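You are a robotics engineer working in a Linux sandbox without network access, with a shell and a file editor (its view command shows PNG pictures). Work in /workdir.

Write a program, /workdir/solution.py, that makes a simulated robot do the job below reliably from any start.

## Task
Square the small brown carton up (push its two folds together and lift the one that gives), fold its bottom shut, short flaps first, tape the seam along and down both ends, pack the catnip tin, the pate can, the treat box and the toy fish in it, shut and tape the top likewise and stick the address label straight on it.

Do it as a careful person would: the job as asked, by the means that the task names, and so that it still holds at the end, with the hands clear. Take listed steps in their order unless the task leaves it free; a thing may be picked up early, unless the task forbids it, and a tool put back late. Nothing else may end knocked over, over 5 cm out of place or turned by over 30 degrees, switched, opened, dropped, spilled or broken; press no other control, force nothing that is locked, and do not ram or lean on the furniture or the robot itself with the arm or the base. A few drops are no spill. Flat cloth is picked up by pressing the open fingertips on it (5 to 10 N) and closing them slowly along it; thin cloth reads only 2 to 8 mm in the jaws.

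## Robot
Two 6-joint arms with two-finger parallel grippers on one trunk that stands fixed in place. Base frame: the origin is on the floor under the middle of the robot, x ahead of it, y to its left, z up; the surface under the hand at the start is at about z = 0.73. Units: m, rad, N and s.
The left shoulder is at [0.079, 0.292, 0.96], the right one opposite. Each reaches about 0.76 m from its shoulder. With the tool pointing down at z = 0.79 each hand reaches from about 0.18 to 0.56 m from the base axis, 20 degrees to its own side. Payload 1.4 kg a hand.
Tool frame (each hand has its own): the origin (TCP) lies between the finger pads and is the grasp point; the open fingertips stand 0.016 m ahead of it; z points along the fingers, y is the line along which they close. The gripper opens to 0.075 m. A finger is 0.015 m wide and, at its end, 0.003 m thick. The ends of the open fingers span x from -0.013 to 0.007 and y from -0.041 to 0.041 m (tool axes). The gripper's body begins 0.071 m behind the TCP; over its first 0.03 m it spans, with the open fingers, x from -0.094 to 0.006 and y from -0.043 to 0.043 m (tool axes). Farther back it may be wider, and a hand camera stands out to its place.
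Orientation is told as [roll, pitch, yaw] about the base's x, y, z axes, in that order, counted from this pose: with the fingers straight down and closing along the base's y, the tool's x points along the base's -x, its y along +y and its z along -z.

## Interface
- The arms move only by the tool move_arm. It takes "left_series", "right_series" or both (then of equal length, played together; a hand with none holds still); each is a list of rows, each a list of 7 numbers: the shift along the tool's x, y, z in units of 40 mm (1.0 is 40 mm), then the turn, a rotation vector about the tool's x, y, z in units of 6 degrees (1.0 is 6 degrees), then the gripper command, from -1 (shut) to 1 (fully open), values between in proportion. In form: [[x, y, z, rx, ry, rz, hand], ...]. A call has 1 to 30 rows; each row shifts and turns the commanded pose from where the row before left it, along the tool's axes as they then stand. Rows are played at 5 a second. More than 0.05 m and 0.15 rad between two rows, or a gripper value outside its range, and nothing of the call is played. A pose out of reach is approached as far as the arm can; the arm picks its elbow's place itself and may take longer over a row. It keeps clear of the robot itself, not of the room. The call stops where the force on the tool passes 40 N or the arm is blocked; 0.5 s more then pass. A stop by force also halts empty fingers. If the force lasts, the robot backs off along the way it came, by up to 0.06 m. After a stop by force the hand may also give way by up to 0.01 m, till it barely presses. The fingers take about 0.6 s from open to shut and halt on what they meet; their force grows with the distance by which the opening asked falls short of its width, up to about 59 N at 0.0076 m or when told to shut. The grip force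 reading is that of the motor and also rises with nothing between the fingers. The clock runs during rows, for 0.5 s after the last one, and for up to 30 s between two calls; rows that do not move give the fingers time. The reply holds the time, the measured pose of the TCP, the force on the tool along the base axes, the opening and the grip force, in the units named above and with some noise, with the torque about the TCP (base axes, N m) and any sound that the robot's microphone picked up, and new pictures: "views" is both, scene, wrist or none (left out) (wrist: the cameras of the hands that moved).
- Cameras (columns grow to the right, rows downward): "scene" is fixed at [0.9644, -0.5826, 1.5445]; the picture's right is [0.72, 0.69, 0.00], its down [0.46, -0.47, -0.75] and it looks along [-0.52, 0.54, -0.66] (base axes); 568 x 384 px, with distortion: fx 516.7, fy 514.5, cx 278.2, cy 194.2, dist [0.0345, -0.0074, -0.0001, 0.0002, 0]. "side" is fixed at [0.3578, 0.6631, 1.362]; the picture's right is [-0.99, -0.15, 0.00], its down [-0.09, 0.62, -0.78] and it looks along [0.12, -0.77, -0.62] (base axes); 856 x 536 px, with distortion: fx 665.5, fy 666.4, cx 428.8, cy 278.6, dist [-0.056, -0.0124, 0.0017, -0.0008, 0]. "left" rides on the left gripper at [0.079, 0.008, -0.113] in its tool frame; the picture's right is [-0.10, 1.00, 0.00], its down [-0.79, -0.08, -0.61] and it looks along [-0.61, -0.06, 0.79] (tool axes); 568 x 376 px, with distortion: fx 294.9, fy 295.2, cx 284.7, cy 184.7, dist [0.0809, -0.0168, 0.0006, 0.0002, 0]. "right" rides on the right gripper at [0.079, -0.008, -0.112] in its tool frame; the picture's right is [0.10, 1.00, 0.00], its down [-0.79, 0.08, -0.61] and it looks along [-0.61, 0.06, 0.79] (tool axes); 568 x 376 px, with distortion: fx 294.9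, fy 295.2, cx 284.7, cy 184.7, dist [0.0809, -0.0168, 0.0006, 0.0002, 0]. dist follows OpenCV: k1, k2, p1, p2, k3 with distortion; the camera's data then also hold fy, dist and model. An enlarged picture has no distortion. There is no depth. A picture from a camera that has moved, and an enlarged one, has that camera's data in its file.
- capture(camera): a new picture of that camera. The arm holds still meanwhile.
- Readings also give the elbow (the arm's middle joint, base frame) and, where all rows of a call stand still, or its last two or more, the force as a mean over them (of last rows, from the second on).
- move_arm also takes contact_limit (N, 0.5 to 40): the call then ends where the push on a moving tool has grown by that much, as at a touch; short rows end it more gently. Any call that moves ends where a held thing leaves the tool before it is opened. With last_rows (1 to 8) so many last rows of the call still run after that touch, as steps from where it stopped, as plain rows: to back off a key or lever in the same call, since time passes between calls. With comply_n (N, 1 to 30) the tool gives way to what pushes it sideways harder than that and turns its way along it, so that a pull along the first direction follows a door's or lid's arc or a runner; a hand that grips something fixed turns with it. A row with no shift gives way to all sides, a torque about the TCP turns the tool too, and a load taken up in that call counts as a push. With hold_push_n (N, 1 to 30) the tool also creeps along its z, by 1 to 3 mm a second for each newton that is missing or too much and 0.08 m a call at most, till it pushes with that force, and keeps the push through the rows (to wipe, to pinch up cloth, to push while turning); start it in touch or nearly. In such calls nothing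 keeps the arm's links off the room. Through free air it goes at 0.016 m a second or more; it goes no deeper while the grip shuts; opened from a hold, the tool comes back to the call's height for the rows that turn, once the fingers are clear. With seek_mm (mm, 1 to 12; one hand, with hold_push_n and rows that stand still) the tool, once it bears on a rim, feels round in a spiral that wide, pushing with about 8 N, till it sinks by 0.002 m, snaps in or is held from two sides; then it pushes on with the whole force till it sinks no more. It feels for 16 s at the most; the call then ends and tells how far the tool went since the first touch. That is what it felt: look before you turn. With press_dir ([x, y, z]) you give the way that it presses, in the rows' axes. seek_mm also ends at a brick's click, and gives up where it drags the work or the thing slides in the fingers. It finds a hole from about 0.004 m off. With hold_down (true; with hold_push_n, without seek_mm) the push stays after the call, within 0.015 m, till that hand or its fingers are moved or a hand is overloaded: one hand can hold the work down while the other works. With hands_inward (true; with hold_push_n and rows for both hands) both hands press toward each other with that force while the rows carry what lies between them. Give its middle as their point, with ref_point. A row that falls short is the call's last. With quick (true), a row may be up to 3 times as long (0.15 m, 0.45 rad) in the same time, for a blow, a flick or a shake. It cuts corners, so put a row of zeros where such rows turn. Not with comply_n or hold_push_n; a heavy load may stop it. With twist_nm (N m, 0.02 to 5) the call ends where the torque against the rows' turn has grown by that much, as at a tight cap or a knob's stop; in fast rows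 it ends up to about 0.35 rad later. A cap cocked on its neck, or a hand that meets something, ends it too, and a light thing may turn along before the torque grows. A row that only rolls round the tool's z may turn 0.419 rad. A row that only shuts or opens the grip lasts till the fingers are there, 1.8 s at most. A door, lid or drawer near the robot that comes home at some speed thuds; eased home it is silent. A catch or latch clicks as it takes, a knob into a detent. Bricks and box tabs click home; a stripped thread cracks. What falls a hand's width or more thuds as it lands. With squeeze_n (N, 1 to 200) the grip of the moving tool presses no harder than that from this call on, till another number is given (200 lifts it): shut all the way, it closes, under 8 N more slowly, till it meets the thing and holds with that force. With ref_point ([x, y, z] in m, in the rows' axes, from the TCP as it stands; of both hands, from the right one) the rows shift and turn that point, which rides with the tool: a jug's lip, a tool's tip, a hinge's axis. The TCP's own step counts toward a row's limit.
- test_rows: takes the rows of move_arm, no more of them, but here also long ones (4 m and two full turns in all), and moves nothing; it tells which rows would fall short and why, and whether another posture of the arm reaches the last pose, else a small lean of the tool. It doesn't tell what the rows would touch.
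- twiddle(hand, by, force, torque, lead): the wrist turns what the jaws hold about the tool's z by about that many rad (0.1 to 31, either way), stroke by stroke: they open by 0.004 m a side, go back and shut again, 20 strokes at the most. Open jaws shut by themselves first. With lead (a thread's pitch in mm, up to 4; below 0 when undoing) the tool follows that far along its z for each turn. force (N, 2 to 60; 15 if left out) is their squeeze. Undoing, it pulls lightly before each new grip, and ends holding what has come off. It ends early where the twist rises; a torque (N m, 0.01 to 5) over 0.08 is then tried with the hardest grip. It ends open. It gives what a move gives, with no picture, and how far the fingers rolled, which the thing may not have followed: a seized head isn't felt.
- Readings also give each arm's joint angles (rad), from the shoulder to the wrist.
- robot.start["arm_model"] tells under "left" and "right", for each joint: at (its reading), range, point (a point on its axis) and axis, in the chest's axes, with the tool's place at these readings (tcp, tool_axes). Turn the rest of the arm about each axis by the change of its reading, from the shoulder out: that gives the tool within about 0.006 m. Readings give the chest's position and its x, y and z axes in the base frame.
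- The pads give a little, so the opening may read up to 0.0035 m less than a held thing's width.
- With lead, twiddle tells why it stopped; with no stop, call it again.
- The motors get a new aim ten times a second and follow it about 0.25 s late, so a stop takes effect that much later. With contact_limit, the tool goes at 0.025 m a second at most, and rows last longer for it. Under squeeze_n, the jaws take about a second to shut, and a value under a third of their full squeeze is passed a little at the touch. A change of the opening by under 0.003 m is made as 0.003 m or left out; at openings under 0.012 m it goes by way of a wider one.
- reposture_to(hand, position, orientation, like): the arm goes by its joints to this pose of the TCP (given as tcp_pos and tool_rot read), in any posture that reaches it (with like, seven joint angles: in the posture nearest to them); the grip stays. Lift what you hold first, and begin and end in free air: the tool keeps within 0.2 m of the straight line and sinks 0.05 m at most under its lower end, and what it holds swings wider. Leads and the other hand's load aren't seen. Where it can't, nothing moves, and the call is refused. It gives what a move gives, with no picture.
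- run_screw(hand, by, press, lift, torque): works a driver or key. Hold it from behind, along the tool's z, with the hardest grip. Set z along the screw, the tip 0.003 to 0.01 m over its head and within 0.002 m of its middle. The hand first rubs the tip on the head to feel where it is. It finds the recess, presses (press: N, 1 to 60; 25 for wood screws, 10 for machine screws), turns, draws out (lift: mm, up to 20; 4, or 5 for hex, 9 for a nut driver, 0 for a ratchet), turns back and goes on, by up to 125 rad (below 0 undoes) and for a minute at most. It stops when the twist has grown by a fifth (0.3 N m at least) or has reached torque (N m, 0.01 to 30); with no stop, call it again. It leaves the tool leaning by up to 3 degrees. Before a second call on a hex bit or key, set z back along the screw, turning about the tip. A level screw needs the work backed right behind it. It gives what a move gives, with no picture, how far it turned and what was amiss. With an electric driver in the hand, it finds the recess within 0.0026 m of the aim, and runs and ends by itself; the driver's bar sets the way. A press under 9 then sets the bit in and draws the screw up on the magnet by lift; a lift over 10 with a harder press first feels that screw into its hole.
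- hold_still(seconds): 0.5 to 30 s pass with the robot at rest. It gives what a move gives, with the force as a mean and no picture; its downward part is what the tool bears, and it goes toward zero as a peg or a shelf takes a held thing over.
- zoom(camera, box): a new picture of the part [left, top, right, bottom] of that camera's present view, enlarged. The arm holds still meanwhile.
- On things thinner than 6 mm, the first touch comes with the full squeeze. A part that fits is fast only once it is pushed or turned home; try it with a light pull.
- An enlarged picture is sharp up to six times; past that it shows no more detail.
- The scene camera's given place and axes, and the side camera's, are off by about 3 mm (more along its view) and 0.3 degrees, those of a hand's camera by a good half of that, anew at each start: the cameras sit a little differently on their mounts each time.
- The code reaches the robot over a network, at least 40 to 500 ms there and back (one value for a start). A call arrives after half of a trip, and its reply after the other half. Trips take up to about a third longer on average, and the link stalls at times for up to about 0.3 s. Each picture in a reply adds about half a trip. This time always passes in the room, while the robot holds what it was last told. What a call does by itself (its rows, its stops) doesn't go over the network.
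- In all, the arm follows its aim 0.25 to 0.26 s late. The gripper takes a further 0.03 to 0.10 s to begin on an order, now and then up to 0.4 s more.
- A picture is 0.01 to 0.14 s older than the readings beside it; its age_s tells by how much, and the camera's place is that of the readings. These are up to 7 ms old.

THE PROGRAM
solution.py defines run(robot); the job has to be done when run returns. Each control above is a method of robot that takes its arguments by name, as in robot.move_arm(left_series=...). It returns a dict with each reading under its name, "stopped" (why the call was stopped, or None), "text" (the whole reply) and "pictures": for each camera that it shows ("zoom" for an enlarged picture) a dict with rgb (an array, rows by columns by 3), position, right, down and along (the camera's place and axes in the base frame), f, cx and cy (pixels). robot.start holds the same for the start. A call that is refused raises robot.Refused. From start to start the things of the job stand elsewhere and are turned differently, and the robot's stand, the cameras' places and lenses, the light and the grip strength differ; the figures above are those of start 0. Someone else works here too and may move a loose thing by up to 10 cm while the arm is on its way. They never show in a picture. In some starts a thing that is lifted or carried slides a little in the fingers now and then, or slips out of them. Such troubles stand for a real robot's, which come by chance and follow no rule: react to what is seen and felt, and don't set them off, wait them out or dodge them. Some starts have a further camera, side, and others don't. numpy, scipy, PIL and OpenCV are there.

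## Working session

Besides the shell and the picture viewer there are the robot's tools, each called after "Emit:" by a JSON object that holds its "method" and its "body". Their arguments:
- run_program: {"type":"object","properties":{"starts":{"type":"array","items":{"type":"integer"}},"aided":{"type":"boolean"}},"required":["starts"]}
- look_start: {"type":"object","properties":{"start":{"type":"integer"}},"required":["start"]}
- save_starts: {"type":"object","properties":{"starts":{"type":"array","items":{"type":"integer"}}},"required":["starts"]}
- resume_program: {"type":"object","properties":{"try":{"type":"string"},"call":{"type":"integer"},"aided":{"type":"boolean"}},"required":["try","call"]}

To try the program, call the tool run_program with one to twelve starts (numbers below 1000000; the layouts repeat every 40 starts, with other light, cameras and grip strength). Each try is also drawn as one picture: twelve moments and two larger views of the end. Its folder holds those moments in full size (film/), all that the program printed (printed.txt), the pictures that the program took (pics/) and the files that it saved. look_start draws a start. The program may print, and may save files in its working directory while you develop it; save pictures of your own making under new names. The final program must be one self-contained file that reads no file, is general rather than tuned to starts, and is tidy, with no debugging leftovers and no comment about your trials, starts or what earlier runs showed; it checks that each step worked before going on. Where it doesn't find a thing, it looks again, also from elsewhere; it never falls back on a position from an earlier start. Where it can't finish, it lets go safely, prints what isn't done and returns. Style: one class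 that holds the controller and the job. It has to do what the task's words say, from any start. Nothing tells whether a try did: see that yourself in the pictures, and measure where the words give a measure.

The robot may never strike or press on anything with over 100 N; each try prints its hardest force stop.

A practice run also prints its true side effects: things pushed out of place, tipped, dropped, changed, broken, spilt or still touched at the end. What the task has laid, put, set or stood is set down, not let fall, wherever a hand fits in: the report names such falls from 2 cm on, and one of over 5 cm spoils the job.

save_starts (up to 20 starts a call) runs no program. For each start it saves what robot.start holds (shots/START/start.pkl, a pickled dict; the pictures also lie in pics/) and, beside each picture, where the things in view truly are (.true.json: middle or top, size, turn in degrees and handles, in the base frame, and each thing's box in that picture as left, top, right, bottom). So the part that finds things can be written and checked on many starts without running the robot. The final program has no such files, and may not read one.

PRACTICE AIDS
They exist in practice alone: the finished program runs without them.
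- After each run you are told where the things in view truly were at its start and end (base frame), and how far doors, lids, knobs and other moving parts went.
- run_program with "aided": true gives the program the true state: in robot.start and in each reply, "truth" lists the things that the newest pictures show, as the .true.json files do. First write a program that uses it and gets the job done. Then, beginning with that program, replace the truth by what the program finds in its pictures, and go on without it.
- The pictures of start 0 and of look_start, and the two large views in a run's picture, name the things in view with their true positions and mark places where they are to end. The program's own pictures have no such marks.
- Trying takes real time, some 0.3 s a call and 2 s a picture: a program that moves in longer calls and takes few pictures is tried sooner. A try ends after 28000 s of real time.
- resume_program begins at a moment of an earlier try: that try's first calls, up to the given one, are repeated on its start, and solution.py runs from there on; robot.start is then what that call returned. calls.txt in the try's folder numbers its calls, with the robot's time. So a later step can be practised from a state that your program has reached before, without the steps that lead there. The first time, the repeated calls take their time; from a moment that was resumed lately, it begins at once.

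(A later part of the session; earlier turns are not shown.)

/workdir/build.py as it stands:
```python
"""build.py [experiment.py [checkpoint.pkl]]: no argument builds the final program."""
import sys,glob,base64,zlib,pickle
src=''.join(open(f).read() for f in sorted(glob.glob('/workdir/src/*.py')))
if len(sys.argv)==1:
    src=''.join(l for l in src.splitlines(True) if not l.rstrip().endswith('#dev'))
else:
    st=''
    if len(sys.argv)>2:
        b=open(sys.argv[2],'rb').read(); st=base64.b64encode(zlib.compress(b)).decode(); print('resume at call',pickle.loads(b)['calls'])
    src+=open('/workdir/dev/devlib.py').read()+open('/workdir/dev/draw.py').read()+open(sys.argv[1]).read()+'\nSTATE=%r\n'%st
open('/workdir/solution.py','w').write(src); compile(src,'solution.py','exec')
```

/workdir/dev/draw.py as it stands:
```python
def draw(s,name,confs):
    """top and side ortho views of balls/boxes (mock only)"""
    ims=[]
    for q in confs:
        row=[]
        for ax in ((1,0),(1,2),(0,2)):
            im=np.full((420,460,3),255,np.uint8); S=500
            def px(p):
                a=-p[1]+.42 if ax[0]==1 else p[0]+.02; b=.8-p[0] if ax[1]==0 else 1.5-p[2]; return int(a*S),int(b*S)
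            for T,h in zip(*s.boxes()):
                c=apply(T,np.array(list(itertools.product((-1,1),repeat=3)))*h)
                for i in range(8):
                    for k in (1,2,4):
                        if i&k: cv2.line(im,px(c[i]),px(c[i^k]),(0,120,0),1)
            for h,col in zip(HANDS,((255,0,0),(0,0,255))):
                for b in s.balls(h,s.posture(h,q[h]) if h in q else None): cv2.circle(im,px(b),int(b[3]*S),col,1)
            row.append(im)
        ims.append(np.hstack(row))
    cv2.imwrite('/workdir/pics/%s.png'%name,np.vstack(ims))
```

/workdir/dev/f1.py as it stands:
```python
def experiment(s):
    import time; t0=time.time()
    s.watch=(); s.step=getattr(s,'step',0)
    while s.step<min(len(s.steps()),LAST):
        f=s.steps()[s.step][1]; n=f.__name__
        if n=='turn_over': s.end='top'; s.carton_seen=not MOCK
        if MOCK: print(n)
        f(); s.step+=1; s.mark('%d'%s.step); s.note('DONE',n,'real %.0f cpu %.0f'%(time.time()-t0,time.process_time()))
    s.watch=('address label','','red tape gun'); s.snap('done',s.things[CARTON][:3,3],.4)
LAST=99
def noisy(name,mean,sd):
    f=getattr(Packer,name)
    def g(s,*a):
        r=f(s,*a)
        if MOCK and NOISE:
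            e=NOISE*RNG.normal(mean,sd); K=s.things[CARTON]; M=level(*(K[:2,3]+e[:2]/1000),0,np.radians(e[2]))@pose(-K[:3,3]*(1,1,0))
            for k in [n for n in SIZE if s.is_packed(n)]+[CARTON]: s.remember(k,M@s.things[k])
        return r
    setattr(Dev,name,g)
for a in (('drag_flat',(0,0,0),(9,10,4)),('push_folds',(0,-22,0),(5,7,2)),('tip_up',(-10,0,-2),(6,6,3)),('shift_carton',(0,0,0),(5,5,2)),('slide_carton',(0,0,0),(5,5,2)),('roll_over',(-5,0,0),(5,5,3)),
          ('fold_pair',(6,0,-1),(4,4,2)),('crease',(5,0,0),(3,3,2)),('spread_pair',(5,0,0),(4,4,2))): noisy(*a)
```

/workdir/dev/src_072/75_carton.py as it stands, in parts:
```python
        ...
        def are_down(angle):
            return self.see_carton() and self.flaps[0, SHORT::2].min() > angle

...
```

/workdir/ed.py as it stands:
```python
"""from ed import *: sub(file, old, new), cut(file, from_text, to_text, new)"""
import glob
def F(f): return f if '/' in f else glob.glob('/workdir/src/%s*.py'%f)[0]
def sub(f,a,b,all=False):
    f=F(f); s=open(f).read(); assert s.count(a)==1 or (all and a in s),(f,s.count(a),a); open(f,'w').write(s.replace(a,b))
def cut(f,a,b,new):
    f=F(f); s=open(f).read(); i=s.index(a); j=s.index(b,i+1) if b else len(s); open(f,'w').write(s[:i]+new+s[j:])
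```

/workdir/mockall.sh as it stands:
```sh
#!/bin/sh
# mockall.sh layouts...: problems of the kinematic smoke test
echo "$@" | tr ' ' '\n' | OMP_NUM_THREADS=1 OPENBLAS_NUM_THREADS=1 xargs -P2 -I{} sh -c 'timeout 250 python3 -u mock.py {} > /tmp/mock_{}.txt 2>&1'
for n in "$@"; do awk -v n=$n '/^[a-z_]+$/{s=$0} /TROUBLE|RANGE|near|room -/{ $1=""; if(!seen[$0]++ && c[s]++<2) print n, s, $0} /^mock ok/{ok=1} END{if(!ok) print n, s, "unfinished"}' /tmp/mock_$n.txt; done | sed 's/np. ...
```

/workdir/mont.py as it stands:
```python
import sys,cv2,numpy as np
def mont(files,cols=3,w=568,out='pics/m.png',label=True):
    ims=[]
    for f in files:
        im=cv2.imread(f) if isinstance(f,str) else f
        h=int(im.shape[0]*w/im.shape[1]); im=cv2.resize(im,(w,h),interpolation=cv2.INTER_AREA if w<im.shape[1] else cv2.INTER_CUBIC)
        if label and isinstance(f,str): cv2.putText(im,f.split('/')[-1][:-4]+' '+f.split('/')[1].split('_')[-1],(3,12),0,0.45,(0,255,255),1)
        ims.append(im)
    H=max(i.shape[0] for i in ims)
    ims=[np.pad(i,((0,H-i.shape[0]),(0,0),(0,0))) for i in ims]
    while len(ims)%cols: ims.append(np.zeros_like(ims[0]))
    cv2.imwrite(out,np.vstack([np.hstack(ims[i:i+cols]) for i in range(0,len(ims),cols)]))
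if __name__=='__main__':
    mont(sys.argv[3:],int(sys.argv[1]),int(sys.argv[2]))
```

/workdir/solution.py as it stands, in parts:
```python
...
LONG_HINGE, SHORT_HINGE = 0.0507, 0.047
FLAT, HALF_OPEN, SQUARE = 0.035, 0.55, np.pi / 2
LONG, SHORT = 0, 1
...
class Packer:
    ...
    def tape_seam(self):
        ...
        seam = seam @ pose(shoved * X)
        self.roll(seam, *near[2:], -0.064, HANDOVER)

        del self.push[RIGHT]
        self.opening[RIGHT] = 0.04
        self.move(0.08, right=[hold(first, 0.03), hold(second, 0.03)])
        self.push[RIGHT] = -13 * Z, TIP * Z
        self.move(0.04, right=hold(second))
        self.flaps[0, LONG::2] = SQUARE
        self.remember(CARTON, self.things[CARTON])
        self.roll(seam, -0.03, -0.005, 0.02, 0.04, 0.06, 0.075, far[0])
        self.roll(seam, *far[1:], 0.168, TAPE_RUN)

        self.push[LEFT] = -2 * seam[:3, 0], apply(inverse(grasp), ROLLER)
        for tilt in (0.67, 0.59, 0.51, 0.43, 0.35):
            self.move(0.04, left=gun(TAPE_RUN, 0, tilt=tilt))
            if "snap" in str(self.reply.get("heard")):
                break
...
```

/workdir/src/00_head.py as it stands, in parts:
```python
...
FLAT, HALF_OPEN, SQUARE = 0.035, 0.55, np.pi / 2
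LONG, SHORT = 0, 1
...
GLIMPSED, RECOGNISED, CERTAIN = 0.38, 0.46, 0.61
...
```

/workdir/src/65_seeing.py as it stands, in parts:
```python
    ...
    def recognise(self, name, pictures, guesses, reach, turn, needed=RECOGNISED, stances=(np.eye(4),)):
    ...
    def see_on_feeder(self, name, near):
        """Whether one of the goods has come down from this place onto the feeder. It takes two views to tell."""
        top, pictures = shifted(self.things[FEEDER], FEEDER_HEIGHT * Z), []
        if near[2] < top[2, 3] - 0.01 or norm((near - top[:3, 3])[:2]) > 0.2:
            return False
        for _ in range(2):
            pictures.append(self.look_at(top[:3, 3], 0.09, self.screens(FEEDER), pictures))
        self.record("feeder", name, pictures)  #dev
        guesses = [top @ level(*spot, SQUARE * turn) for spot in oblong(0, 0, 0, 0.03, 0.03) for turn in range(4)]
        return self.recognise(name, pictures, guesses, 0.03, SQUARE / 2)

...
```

```bash
cd /workdir && for s in 80 11 20 34; do echo "== $s"; grep -B1 "EMPTY" runs/074_start$s/notes.txt | grep see | awk '{printf "%s %s; ", $5,$6}'; echo; awk '/setup/{p=1} p' runs/074_start$s/notes.txt | grep -E -A1 "setup|SNAP put|TROUBLE|FAIL|\] label" | grep -v "^--" | grep -v SNAP | sed -E 's/^\[([0-9]+) [0-9]+s\]/\1/' | cut -c1-110; done
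```

```text
== 80
tin 0.37; can 0.39; box 0.34; fish 0.35; 
117 setup toy fish 0.9826 [ 0.611 -0.234  0.809] -21.8524
119 see toy fish 0.64 [ 0.329 -0.551] -13 
139 see toy fish 0.76 [ 0.609 -0.234] -23 
157 setup pate can 0.6961 [ 0.627 -0.209  0.809] -35.4411
159 see pate can 0.63 [ 0.417 -0.463] 0 
179 see pate can 0.62 [ 0.632 -0.21 ] 180 
203 setup treat box 0.5204 [ 0.587 -0.223  0.809] 28.6559
205 see treat box 0.68 [ 0.328 -0.373] 2 
223 see treat box 0.74 [ 0.587 -0.22 ] -151 
241 setup catnip tin 0.3332 [ 0.63  -0.26   0.809] 45.4052
243 see catnip tin 0.6 [ 0.328 -0.458] 0 
251 setup failed the catnip tin is not in the hand
252 TEXT stopped in row 1 (right hand): the held thing left the tool; the commanded pose is now the measured o
260 label True
260 END
== 11
tin 0.28; can 0.29; box 0.33; fish 0.28; 
147 setup toy fish 1 [ 0.469 -0.148  0.809] 114.0448
149 see toy fish 0.71 [ 0.337 -0.549] 178 
168 see toy fish 0.68 [ 0.464 -0.146] 116 
185 setup pate can 1 [ 0.503 -0.158  0.809] -48.9316
187 see pate can 0.63 [ 0.339 -0.467] 0 
206 see pate can 0.63 [ 0.505 -0.154] -12 
223 setup treat box 1 [ 0.529 -0.173  0.809] -44.0484
226 see treat box 0.64 [ 0.431 -0.459] -84 
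248 see treat box 0.7 [ 0.534 -0.175] -45 
265 setup catnip tin 1 [ 0.488 -0.186  0.809] 45.2609
267 see catnip tin 0.63 [ 0.339 -0.366] 0 
286 see catnip tin 0.61 [ 0.497 -0.188] -12 
297 TROUBLE the catnip tin is not in the hand check_hold < send < send < travel < reach < put_down < set_aside
321 label True
321 END
== 20
tin 0.38; can 0.41; box 0.33; fish 0.33; 
121 setup toy fish 1 [ 0.537 -0.212  0.809] 145.3654
123 see toy fish 0.64 [ 0.353 -0.368] -167 
143 see toy fish 0.68 [ 0.538 -0.211] 144 
156 setup pate can 0.9516 [ 0.499 -0.242  0.809] 132.9968
158 see pate can 0.64 [ 0.353 -0.456] 0 
174 see pate can 0.64 [ 0.499 -0.239] -22 
192 setup treat box 0.9113 [ 0.498 -0.233  0.809] 94.3016
194 see treat box 0.66 [ 0.352 -0.55 ] -2 
202 setup failed the treat box is not in the hand
206 stance 0.74
220 setup catnip tin 0.9124 [ 0.578 -0.211  0.809] -97.2812
222 see catnip tin 0.61 [ 0.257 -0.464] 0 
238 see catnip tin 0.59 [ 0.58 -0.21] -22 
261 label True
261 END
== 34
tin 0.38; can 0.37; box 0.34; fish 0.28; 
97 setup toy fish 0.9237 [ 0.551 -0.245  0.809] 140.8179
99 see toy fish 0.63 [ 0.428 -0.399] 124 
117 see toy fish 0.71 [ 0.549 -0.245] 141 
130 setup pate can 1 [ 0.55  -0.249  0.809] 52.3077
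132 see pate can 0.69 [ 0.313 -0.375] 0 
148 see pate can 0.73 [ 0.55  -0.247] -6 
166 setup treat box 1 [ 0.535 -0.234  0.809] -5.8362
169 see treat box 0.23 [ 0.295 -0.513] 40 
171 setup failed the treat box is not where it was
173 setup catnip tin 1 [ 0.516 -0.251  0.809] 76.1231
175 see catnip tin 0.58 [ 0.366 -0.463] 29 
192 see catnip tin 0.69 [ 0.519 -0.251] 174 
212 label True
212 END
```

```bash
cd /workdir && python3 - <<'EOF'
from ed import *
sub('65','return self.recognise(name, pictures, guesses, 0.03, SQUARE / 2)','return self.recognise(name, pictures, guesses, 0.03, SQUARE / 2, (RECOGNISED + CERTAIN) / 2)')
EOF
grep -n "    def " src/75_carton*; sed -n '/def creas/,$p' src/75_carton* | head -130; grep -A16 "^def creas" src/10_geometry.py
```

```text
4:    def spots(self, near):
8:    def room_gauge(self, shear, *ends):
16:        def gap(K):
22:    def next_stop(self, target, room, detours=True):
24:        def is_free(*stops):
34:    def bring_carton(self, rate, near, yaws):
41:        def at(spot, yaw):
44:        def rating(K, least=-np.inf):
47:        def rate_place(least, detours, spot, yaw):
55:        def is_there():
62:        def carry():
71:    def squaring_plan(self, K, least=-np.inf):
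76:            def rate(least, skew):
86:    def squaring_ease(self, K, least):
96:    def drag_flat(self, target):
103:        def moved(by, angle, part=1):
106:        def hold(hand, spot, motion):
115:        def berth(both, motion):
118:        def holds(by, angle):
152:    def push_folds(self):
159:        def at(shear, back=0.0, up=0.0):
162:        def press(force, shear, down=0.0):
168:        def check(limit):
171:        def landing(back, up):
198:        def lean(shear, force):
212:    def square_up(self):
217:    def tipping_plan(self, K, shear, least=-np.inf, unchecked=1):
228:        def motions(spot, sliding):
233:        def plan(motion, first, last, skew, flip):
253:    def tip_up(self):
255:        def tipping_ease(K, least):
278:    def pinch(self, *hands):
282:    def clamp(self, ways):
294:    def slide_carton(self, target):
299:        def plan(hand, *style):
316:    def roll_over(self):
329:        def motion(spot, angle, part, up):
333:        def plan(hand, spot, tilt, swing, lean):
338:        def rate(least, spot):
363:    def stand_up(self):
368:    def turn_over(self):
373:    def carton_frame(self, toward):
380:    def shift_carton(self, target):
384:        def plan(part, skew, hand, index, flip):
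407:    def hinges(self, K, pair):
413:    def flap_of(self, K, hand, pair):
417:    def straddling_plan(self, K, hand, pair, angles, least=-np.inf):
423:        def plan(flip, skew):
432:    def straddle_flap(self, hand, pair, angles=()):
440:    def spread_pair(self, pair):
453:    def fold_pair(self, pair):
463:        def normal(hand, a):
466:        def at(hand, a, tilt, lean, gap=0.002):
471:        def above(hand, a, *style):
474:        def pad(hand):
477:        def astride(hand, _, lean):
481:        def fold(*hands, holder=None):
506:        def plan(hand, *style):
542:    def crease_pose(self, K, hand, opening, up, lean=0.3, tilt=0.1):
546:    def crease(self):
553:        def at(opening, up):
573:    def creasing_ease(self, K, least):
578:    def fold_short_flaps(self):
580:        def are_down(angle):
583:        def fold():
591:    def fold_long_flaps(self):
592:        def fold():
    def crease_pose(self, K, hand, opening, up, lean=0.3, tilt=0.1):
        across, hinge = self.hinges(K, SHORT)
        return pad_on(hand, hinge[hand] + 0.0028 * SIGN[hand] * across + up * Z, across, tilt, lean, opening)

    def crease(self):
        """Squeeze each short flap against its wall, so that it stays down while the long flaps are folded over it."""
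        K, depth = self.things[CARTON], 0.022
        self.opening = {h: 0.05 for h in HANDS}
        style = {h: self.pick(h, lambda *p: [self.crease_pose(K, h, 0.04, up, *p) for up in (0.05, -depth)],
                              (0.3, 0.4, 0.2), (0.1, 0.2, 0.3), but=(CARTON,), enough=0.5) for h in HANDS}

        def at(opening, up):
            return {h: self.crease_pose(K, h, opening, up, *style[h]) for h in HANDS}

        for hand, T in at(0.04, 0.05).items():
            self.reach(hand, T)
        self.settle(*HANDS, tries=2)
        self.push = {h: (-4 * Z, TIP * Z) for h in HANDS}
        self.move(0.05, **at(0.042, -depth))
        self.flaps[0, SHORT::2] = 1.64
        for opening in (0.036, 0.025, 0.0133):
            self.opening = {h: opening for h in HANDS}
            self.send({h: [self.solve(h, T)] * 2 for h, T in at(opening, -depth).items()}, squeeze_n=30)
        self.robot.hold_still(seconds=SETTING)
        self.snap("crease", K[:3, 3], .5, ("scene",)); self.err("crease", *HANDS)  #dev
        self.push.clear()
        self.opening = {h: 0.045 for h in HANDS}
        self.move(0.06, **at(0.035, -depth / 2))
        self.move(0.08, **at(0.035, 0.03))
        self.remember(CARTON, K)

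    def creasing_ease(self, K, least):
        boxes = self.boxes(CARTON, *SIZE)
        return min(self.ease(h, [self.crease_pose(K, h, 0.04, up) for up in (0.05, -0.022)], boxes, least=least)
                   for h in HANDS)

    def fold_short_flaps(self):
        """Fold and crease the short flaps. If the goods keep one from going all the way, a little less will do."""
        def are_down(angle):
            return self.see_carton() and self.flaps[0, SHORT::2].min() > angle

        def fold():
            self.bring_carton(self.creasing_ease, *CREASING_PLACE)
            return self.crease() if are_down(0.75) else self.fold_pair(SHORT)

        with contextlib.suppress(RuntimeError):
            self.achieve(lambda: are_down(1.5), fold, tries=4)
        self.achieve(lambda: are_down(1.3), fold, tries=3)

    def fold_long_flaps(self):
        def fold():
            self.bring_carton(self.taping_ease, *TAPING_PLACE)
            self.fold_pair(LONG)

        self.achieve(lambda: self.see_carton() and self.flaps[0, LONG::2].min() > 0.7, fold)
```

```bash
cd /workdir && for s in 89 91 175 100 141 103 64 69 70 72 74; do echo -n "$s: "; grep -A8 "SNAP crease" runs/073_start$s/notes.txt | grep "see carton" | sed -E 's/.*shear [0-9]+ //' | tr -s ' ' | tr '\n' ' '; echo; done
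```

```text
89: [-2. 97. 0. 96.] [-32. 96. -36. 94.] [-32. 96. -36. 93.] 
91: [-2. 99. 2. 96.] [-32. 87. -32. 95.] [-32. 86. -33. 95.] 
175: [-3. 95. -1. 94.] [-31. 96. -34. 93.] [-31. 97. -36. 93.] 
100: [-5. 94. -1. 96.] [-32. 95. -36. 94.] [-32. 96. -36. 93.] 
141: [-3. 97. -1. 95.] [-31. 99. -36. 99.] [-32. 99. -36. 96.] 
103: [-2. 96. -1. 95.] [-32. 97. -36. 89.] [-32. 97. -36. 85.] 
64: [-1. 95. 0. 99.] [-33. 97. -32. 100.] [-32. 97. -33. 97.] 
69: [-2. 96. 0. 96.] [-31. 97. -34. 95.] [-31. 99. -36. 94.] 
70: [-7. 95. 0. 96.] [-30. 96. -36. 95.] [-30. 97. -37. 95.] 
72: [-5. 94. -1. 96.] [-29. 96. -36. 95.] [-31. 96. -36. 95.] 
74: [-1. 95. -1. 97.] [-32. 97. -33. 96.] [-32. 97. -33. 95.] 
```

```bash
cd /workdir && python3 - <<'EOF'
from ed import *
sub('75','(0.036, 0.025, 0.0133)','(0.036, 0.025, 0.0158)')
sub('75','self.flaps[0, SHORT::2] = 1.64','self.flaps[0, SHORT::2] = 1.6')
sub('75','are_down(1.5), fold','are_down(1.43), fold')
EOF
grep -n "flaps.*1\.[2-6]\|expected.*1\.[2-6]" src/*.py | cut -c1-190; ls runs/070_start81/*.jpg | grep -v /w_ | tail -8; grep -n -B6 -A3 "gun is not in the hand" runs/070_start81/notes.txt | cut -c1-170; python3 mont.py 2 700 $(ls runs/070_start81/s*trouble* | tail -1) $(ls runs/070_start81/s*end* | tail -1)
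```

```text
src/25_matching.py:235:        shears = shear + step * np.arange(-2, 3) if shear > 0.2 and expected.max() < 1.5 else [shear]
src/25_matching.py:239:        for index in (3, 1, 2, 0) if stance == UPRIGHT and expected[0].min() < 1.5 else ():
src/65_seeing.py:101:                possible = 1 if self.flaps.min() > 1.2 else len(STANCES) if self.flaps.max() > 1.5 else len(shapes)
src/75_carton.py:561:        self.flaps[0, SHORT::2] = 1.6
src/80_tape.py:143:        if self.flaps[0, LONG::2].min() > 1.2:
src/80_tape.py:144:            self.flaps[0, LONG::2], self.carton_seen = 1.3, False
src/80_tape.py:146:        if self.flaps[0, LONG::2].max() < 1.2:
runs/070_start81/s0418_trouble_side.jpg
runs/070_start81/s0419_trouble_side.jpg
runs/070_start81/s0420_trouble_side.jpg
runs/070_start81/s0421_trouble_side.jpg
runs/070_start81/s0422_trouble_side.jpg
runs/070_start81/s0423_trouble_side.jpg
runs/070_start81/s0425_end_scene.jpg
runs/070_start81/s0426_end_side.jpg
115-[380 897s] shut right tip [0.442 0.053 0.893] err mm [ -2.6 -12.1 -21.2] deg [-4.1  2.9 -3.2] F [1.6, 2.9, 11.0] open 0.0747
116-[381 898s] shut right tip [0.443 0.052 0.893] err mm [ -2.2 -11.3 -18.1] deg [-3.8  2.9 -3.4] F [2.8, 3.0, 17.6] open 0.075
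117-[381 898s] TROUBLE the long flaps do not close require < shut_long_flaps < tape_seam < achieve
118-[382 898s] SNAP trouble 
119-[384 907s] travel left room -0.0059
120-[385 912s] TEXT heard: thud | stopped in row 17 (left hand): the held thing left the tool; the commanded pose is now the measured one
121:[386 914s] TROUBLE the tape gun is not in the hand check_hold < send < send < travel < reach < put_down < back_off < achieve
122-[387 914s] SNAP trouble 
123-[391 925s] see carton 0.74 [ 0.4   -0.002  0.859] yaw 39 up 1 shear 90 [ 17. 100.  40.  95.]
124-[391 925s] pick place 0.83 False [0.4  0.04] 0.4 now -0.26
```

View /workdir/pics/m.png

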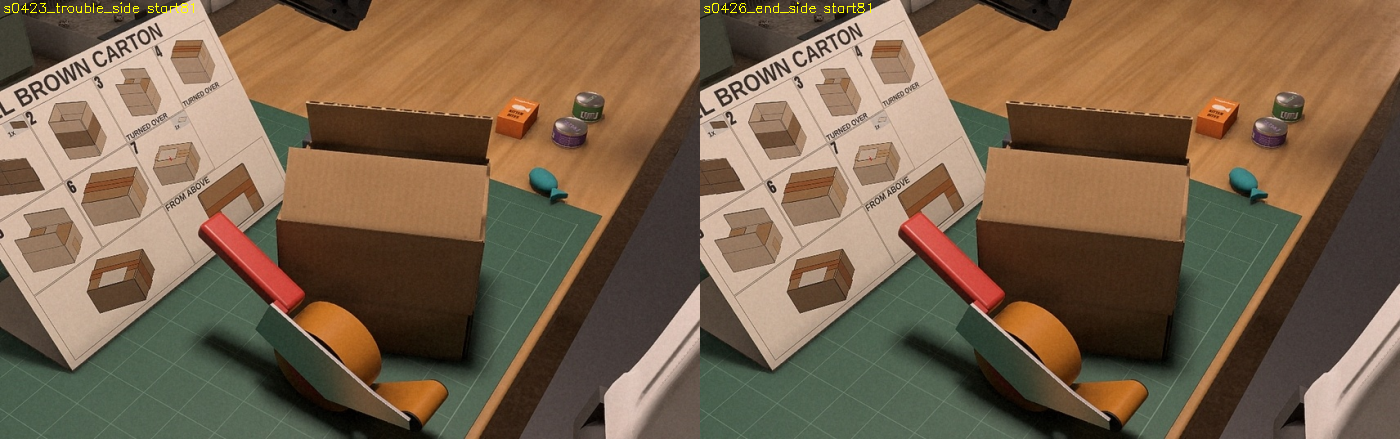

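```bash
cd /workdir && python3 - <<'EOF'
from ed import *
sub('75','self.flaps[0, SHORT::2] = 1.6','self.flaps[0, SHORT::2] = CREASED')
sub('00','FLAT, HALF_OPEN, SQUARE = 0.035, 0.55, np.pi / 2','FLAT, HALF_OPEN, SQUARE, CREASED = 0.035, 0.55, np.pi / 2, 1.6')
sub('80','self.flaps[0, LONG::2] = SQUARE\n','self.flaps[0, LONG::2], self.flaps[0, SHORT::2] = SQUARE, CREASED\n')
EOF
python3 build.py && awk 'length>120' solution.py; python3 build.py dev/f1.py && NOISE=1 sh mockall.sh 0 25 36 38; cp -r src dev/src_075
```

```text
0 tape_end  travel left room -0.004421213327826162
0 tape_end  travel left room -0.007260438107072886
0 stick_label  near {'arms': 1}
25 tape_end  travel left room -0.006492755401705564
25 tape_end  travel left room -0.006925920887893535
36 tape_end  travel left room -0.006449225488174878
36 tape_end  travel left room -0.005981039076277426
36 stick_label  near {'arms': 0}
38 tape_end  travel left room -0.00833312063009118
38 tape_end  travel left room -0.00655485079965383
38 stick_label  near {'arms': 1}
```

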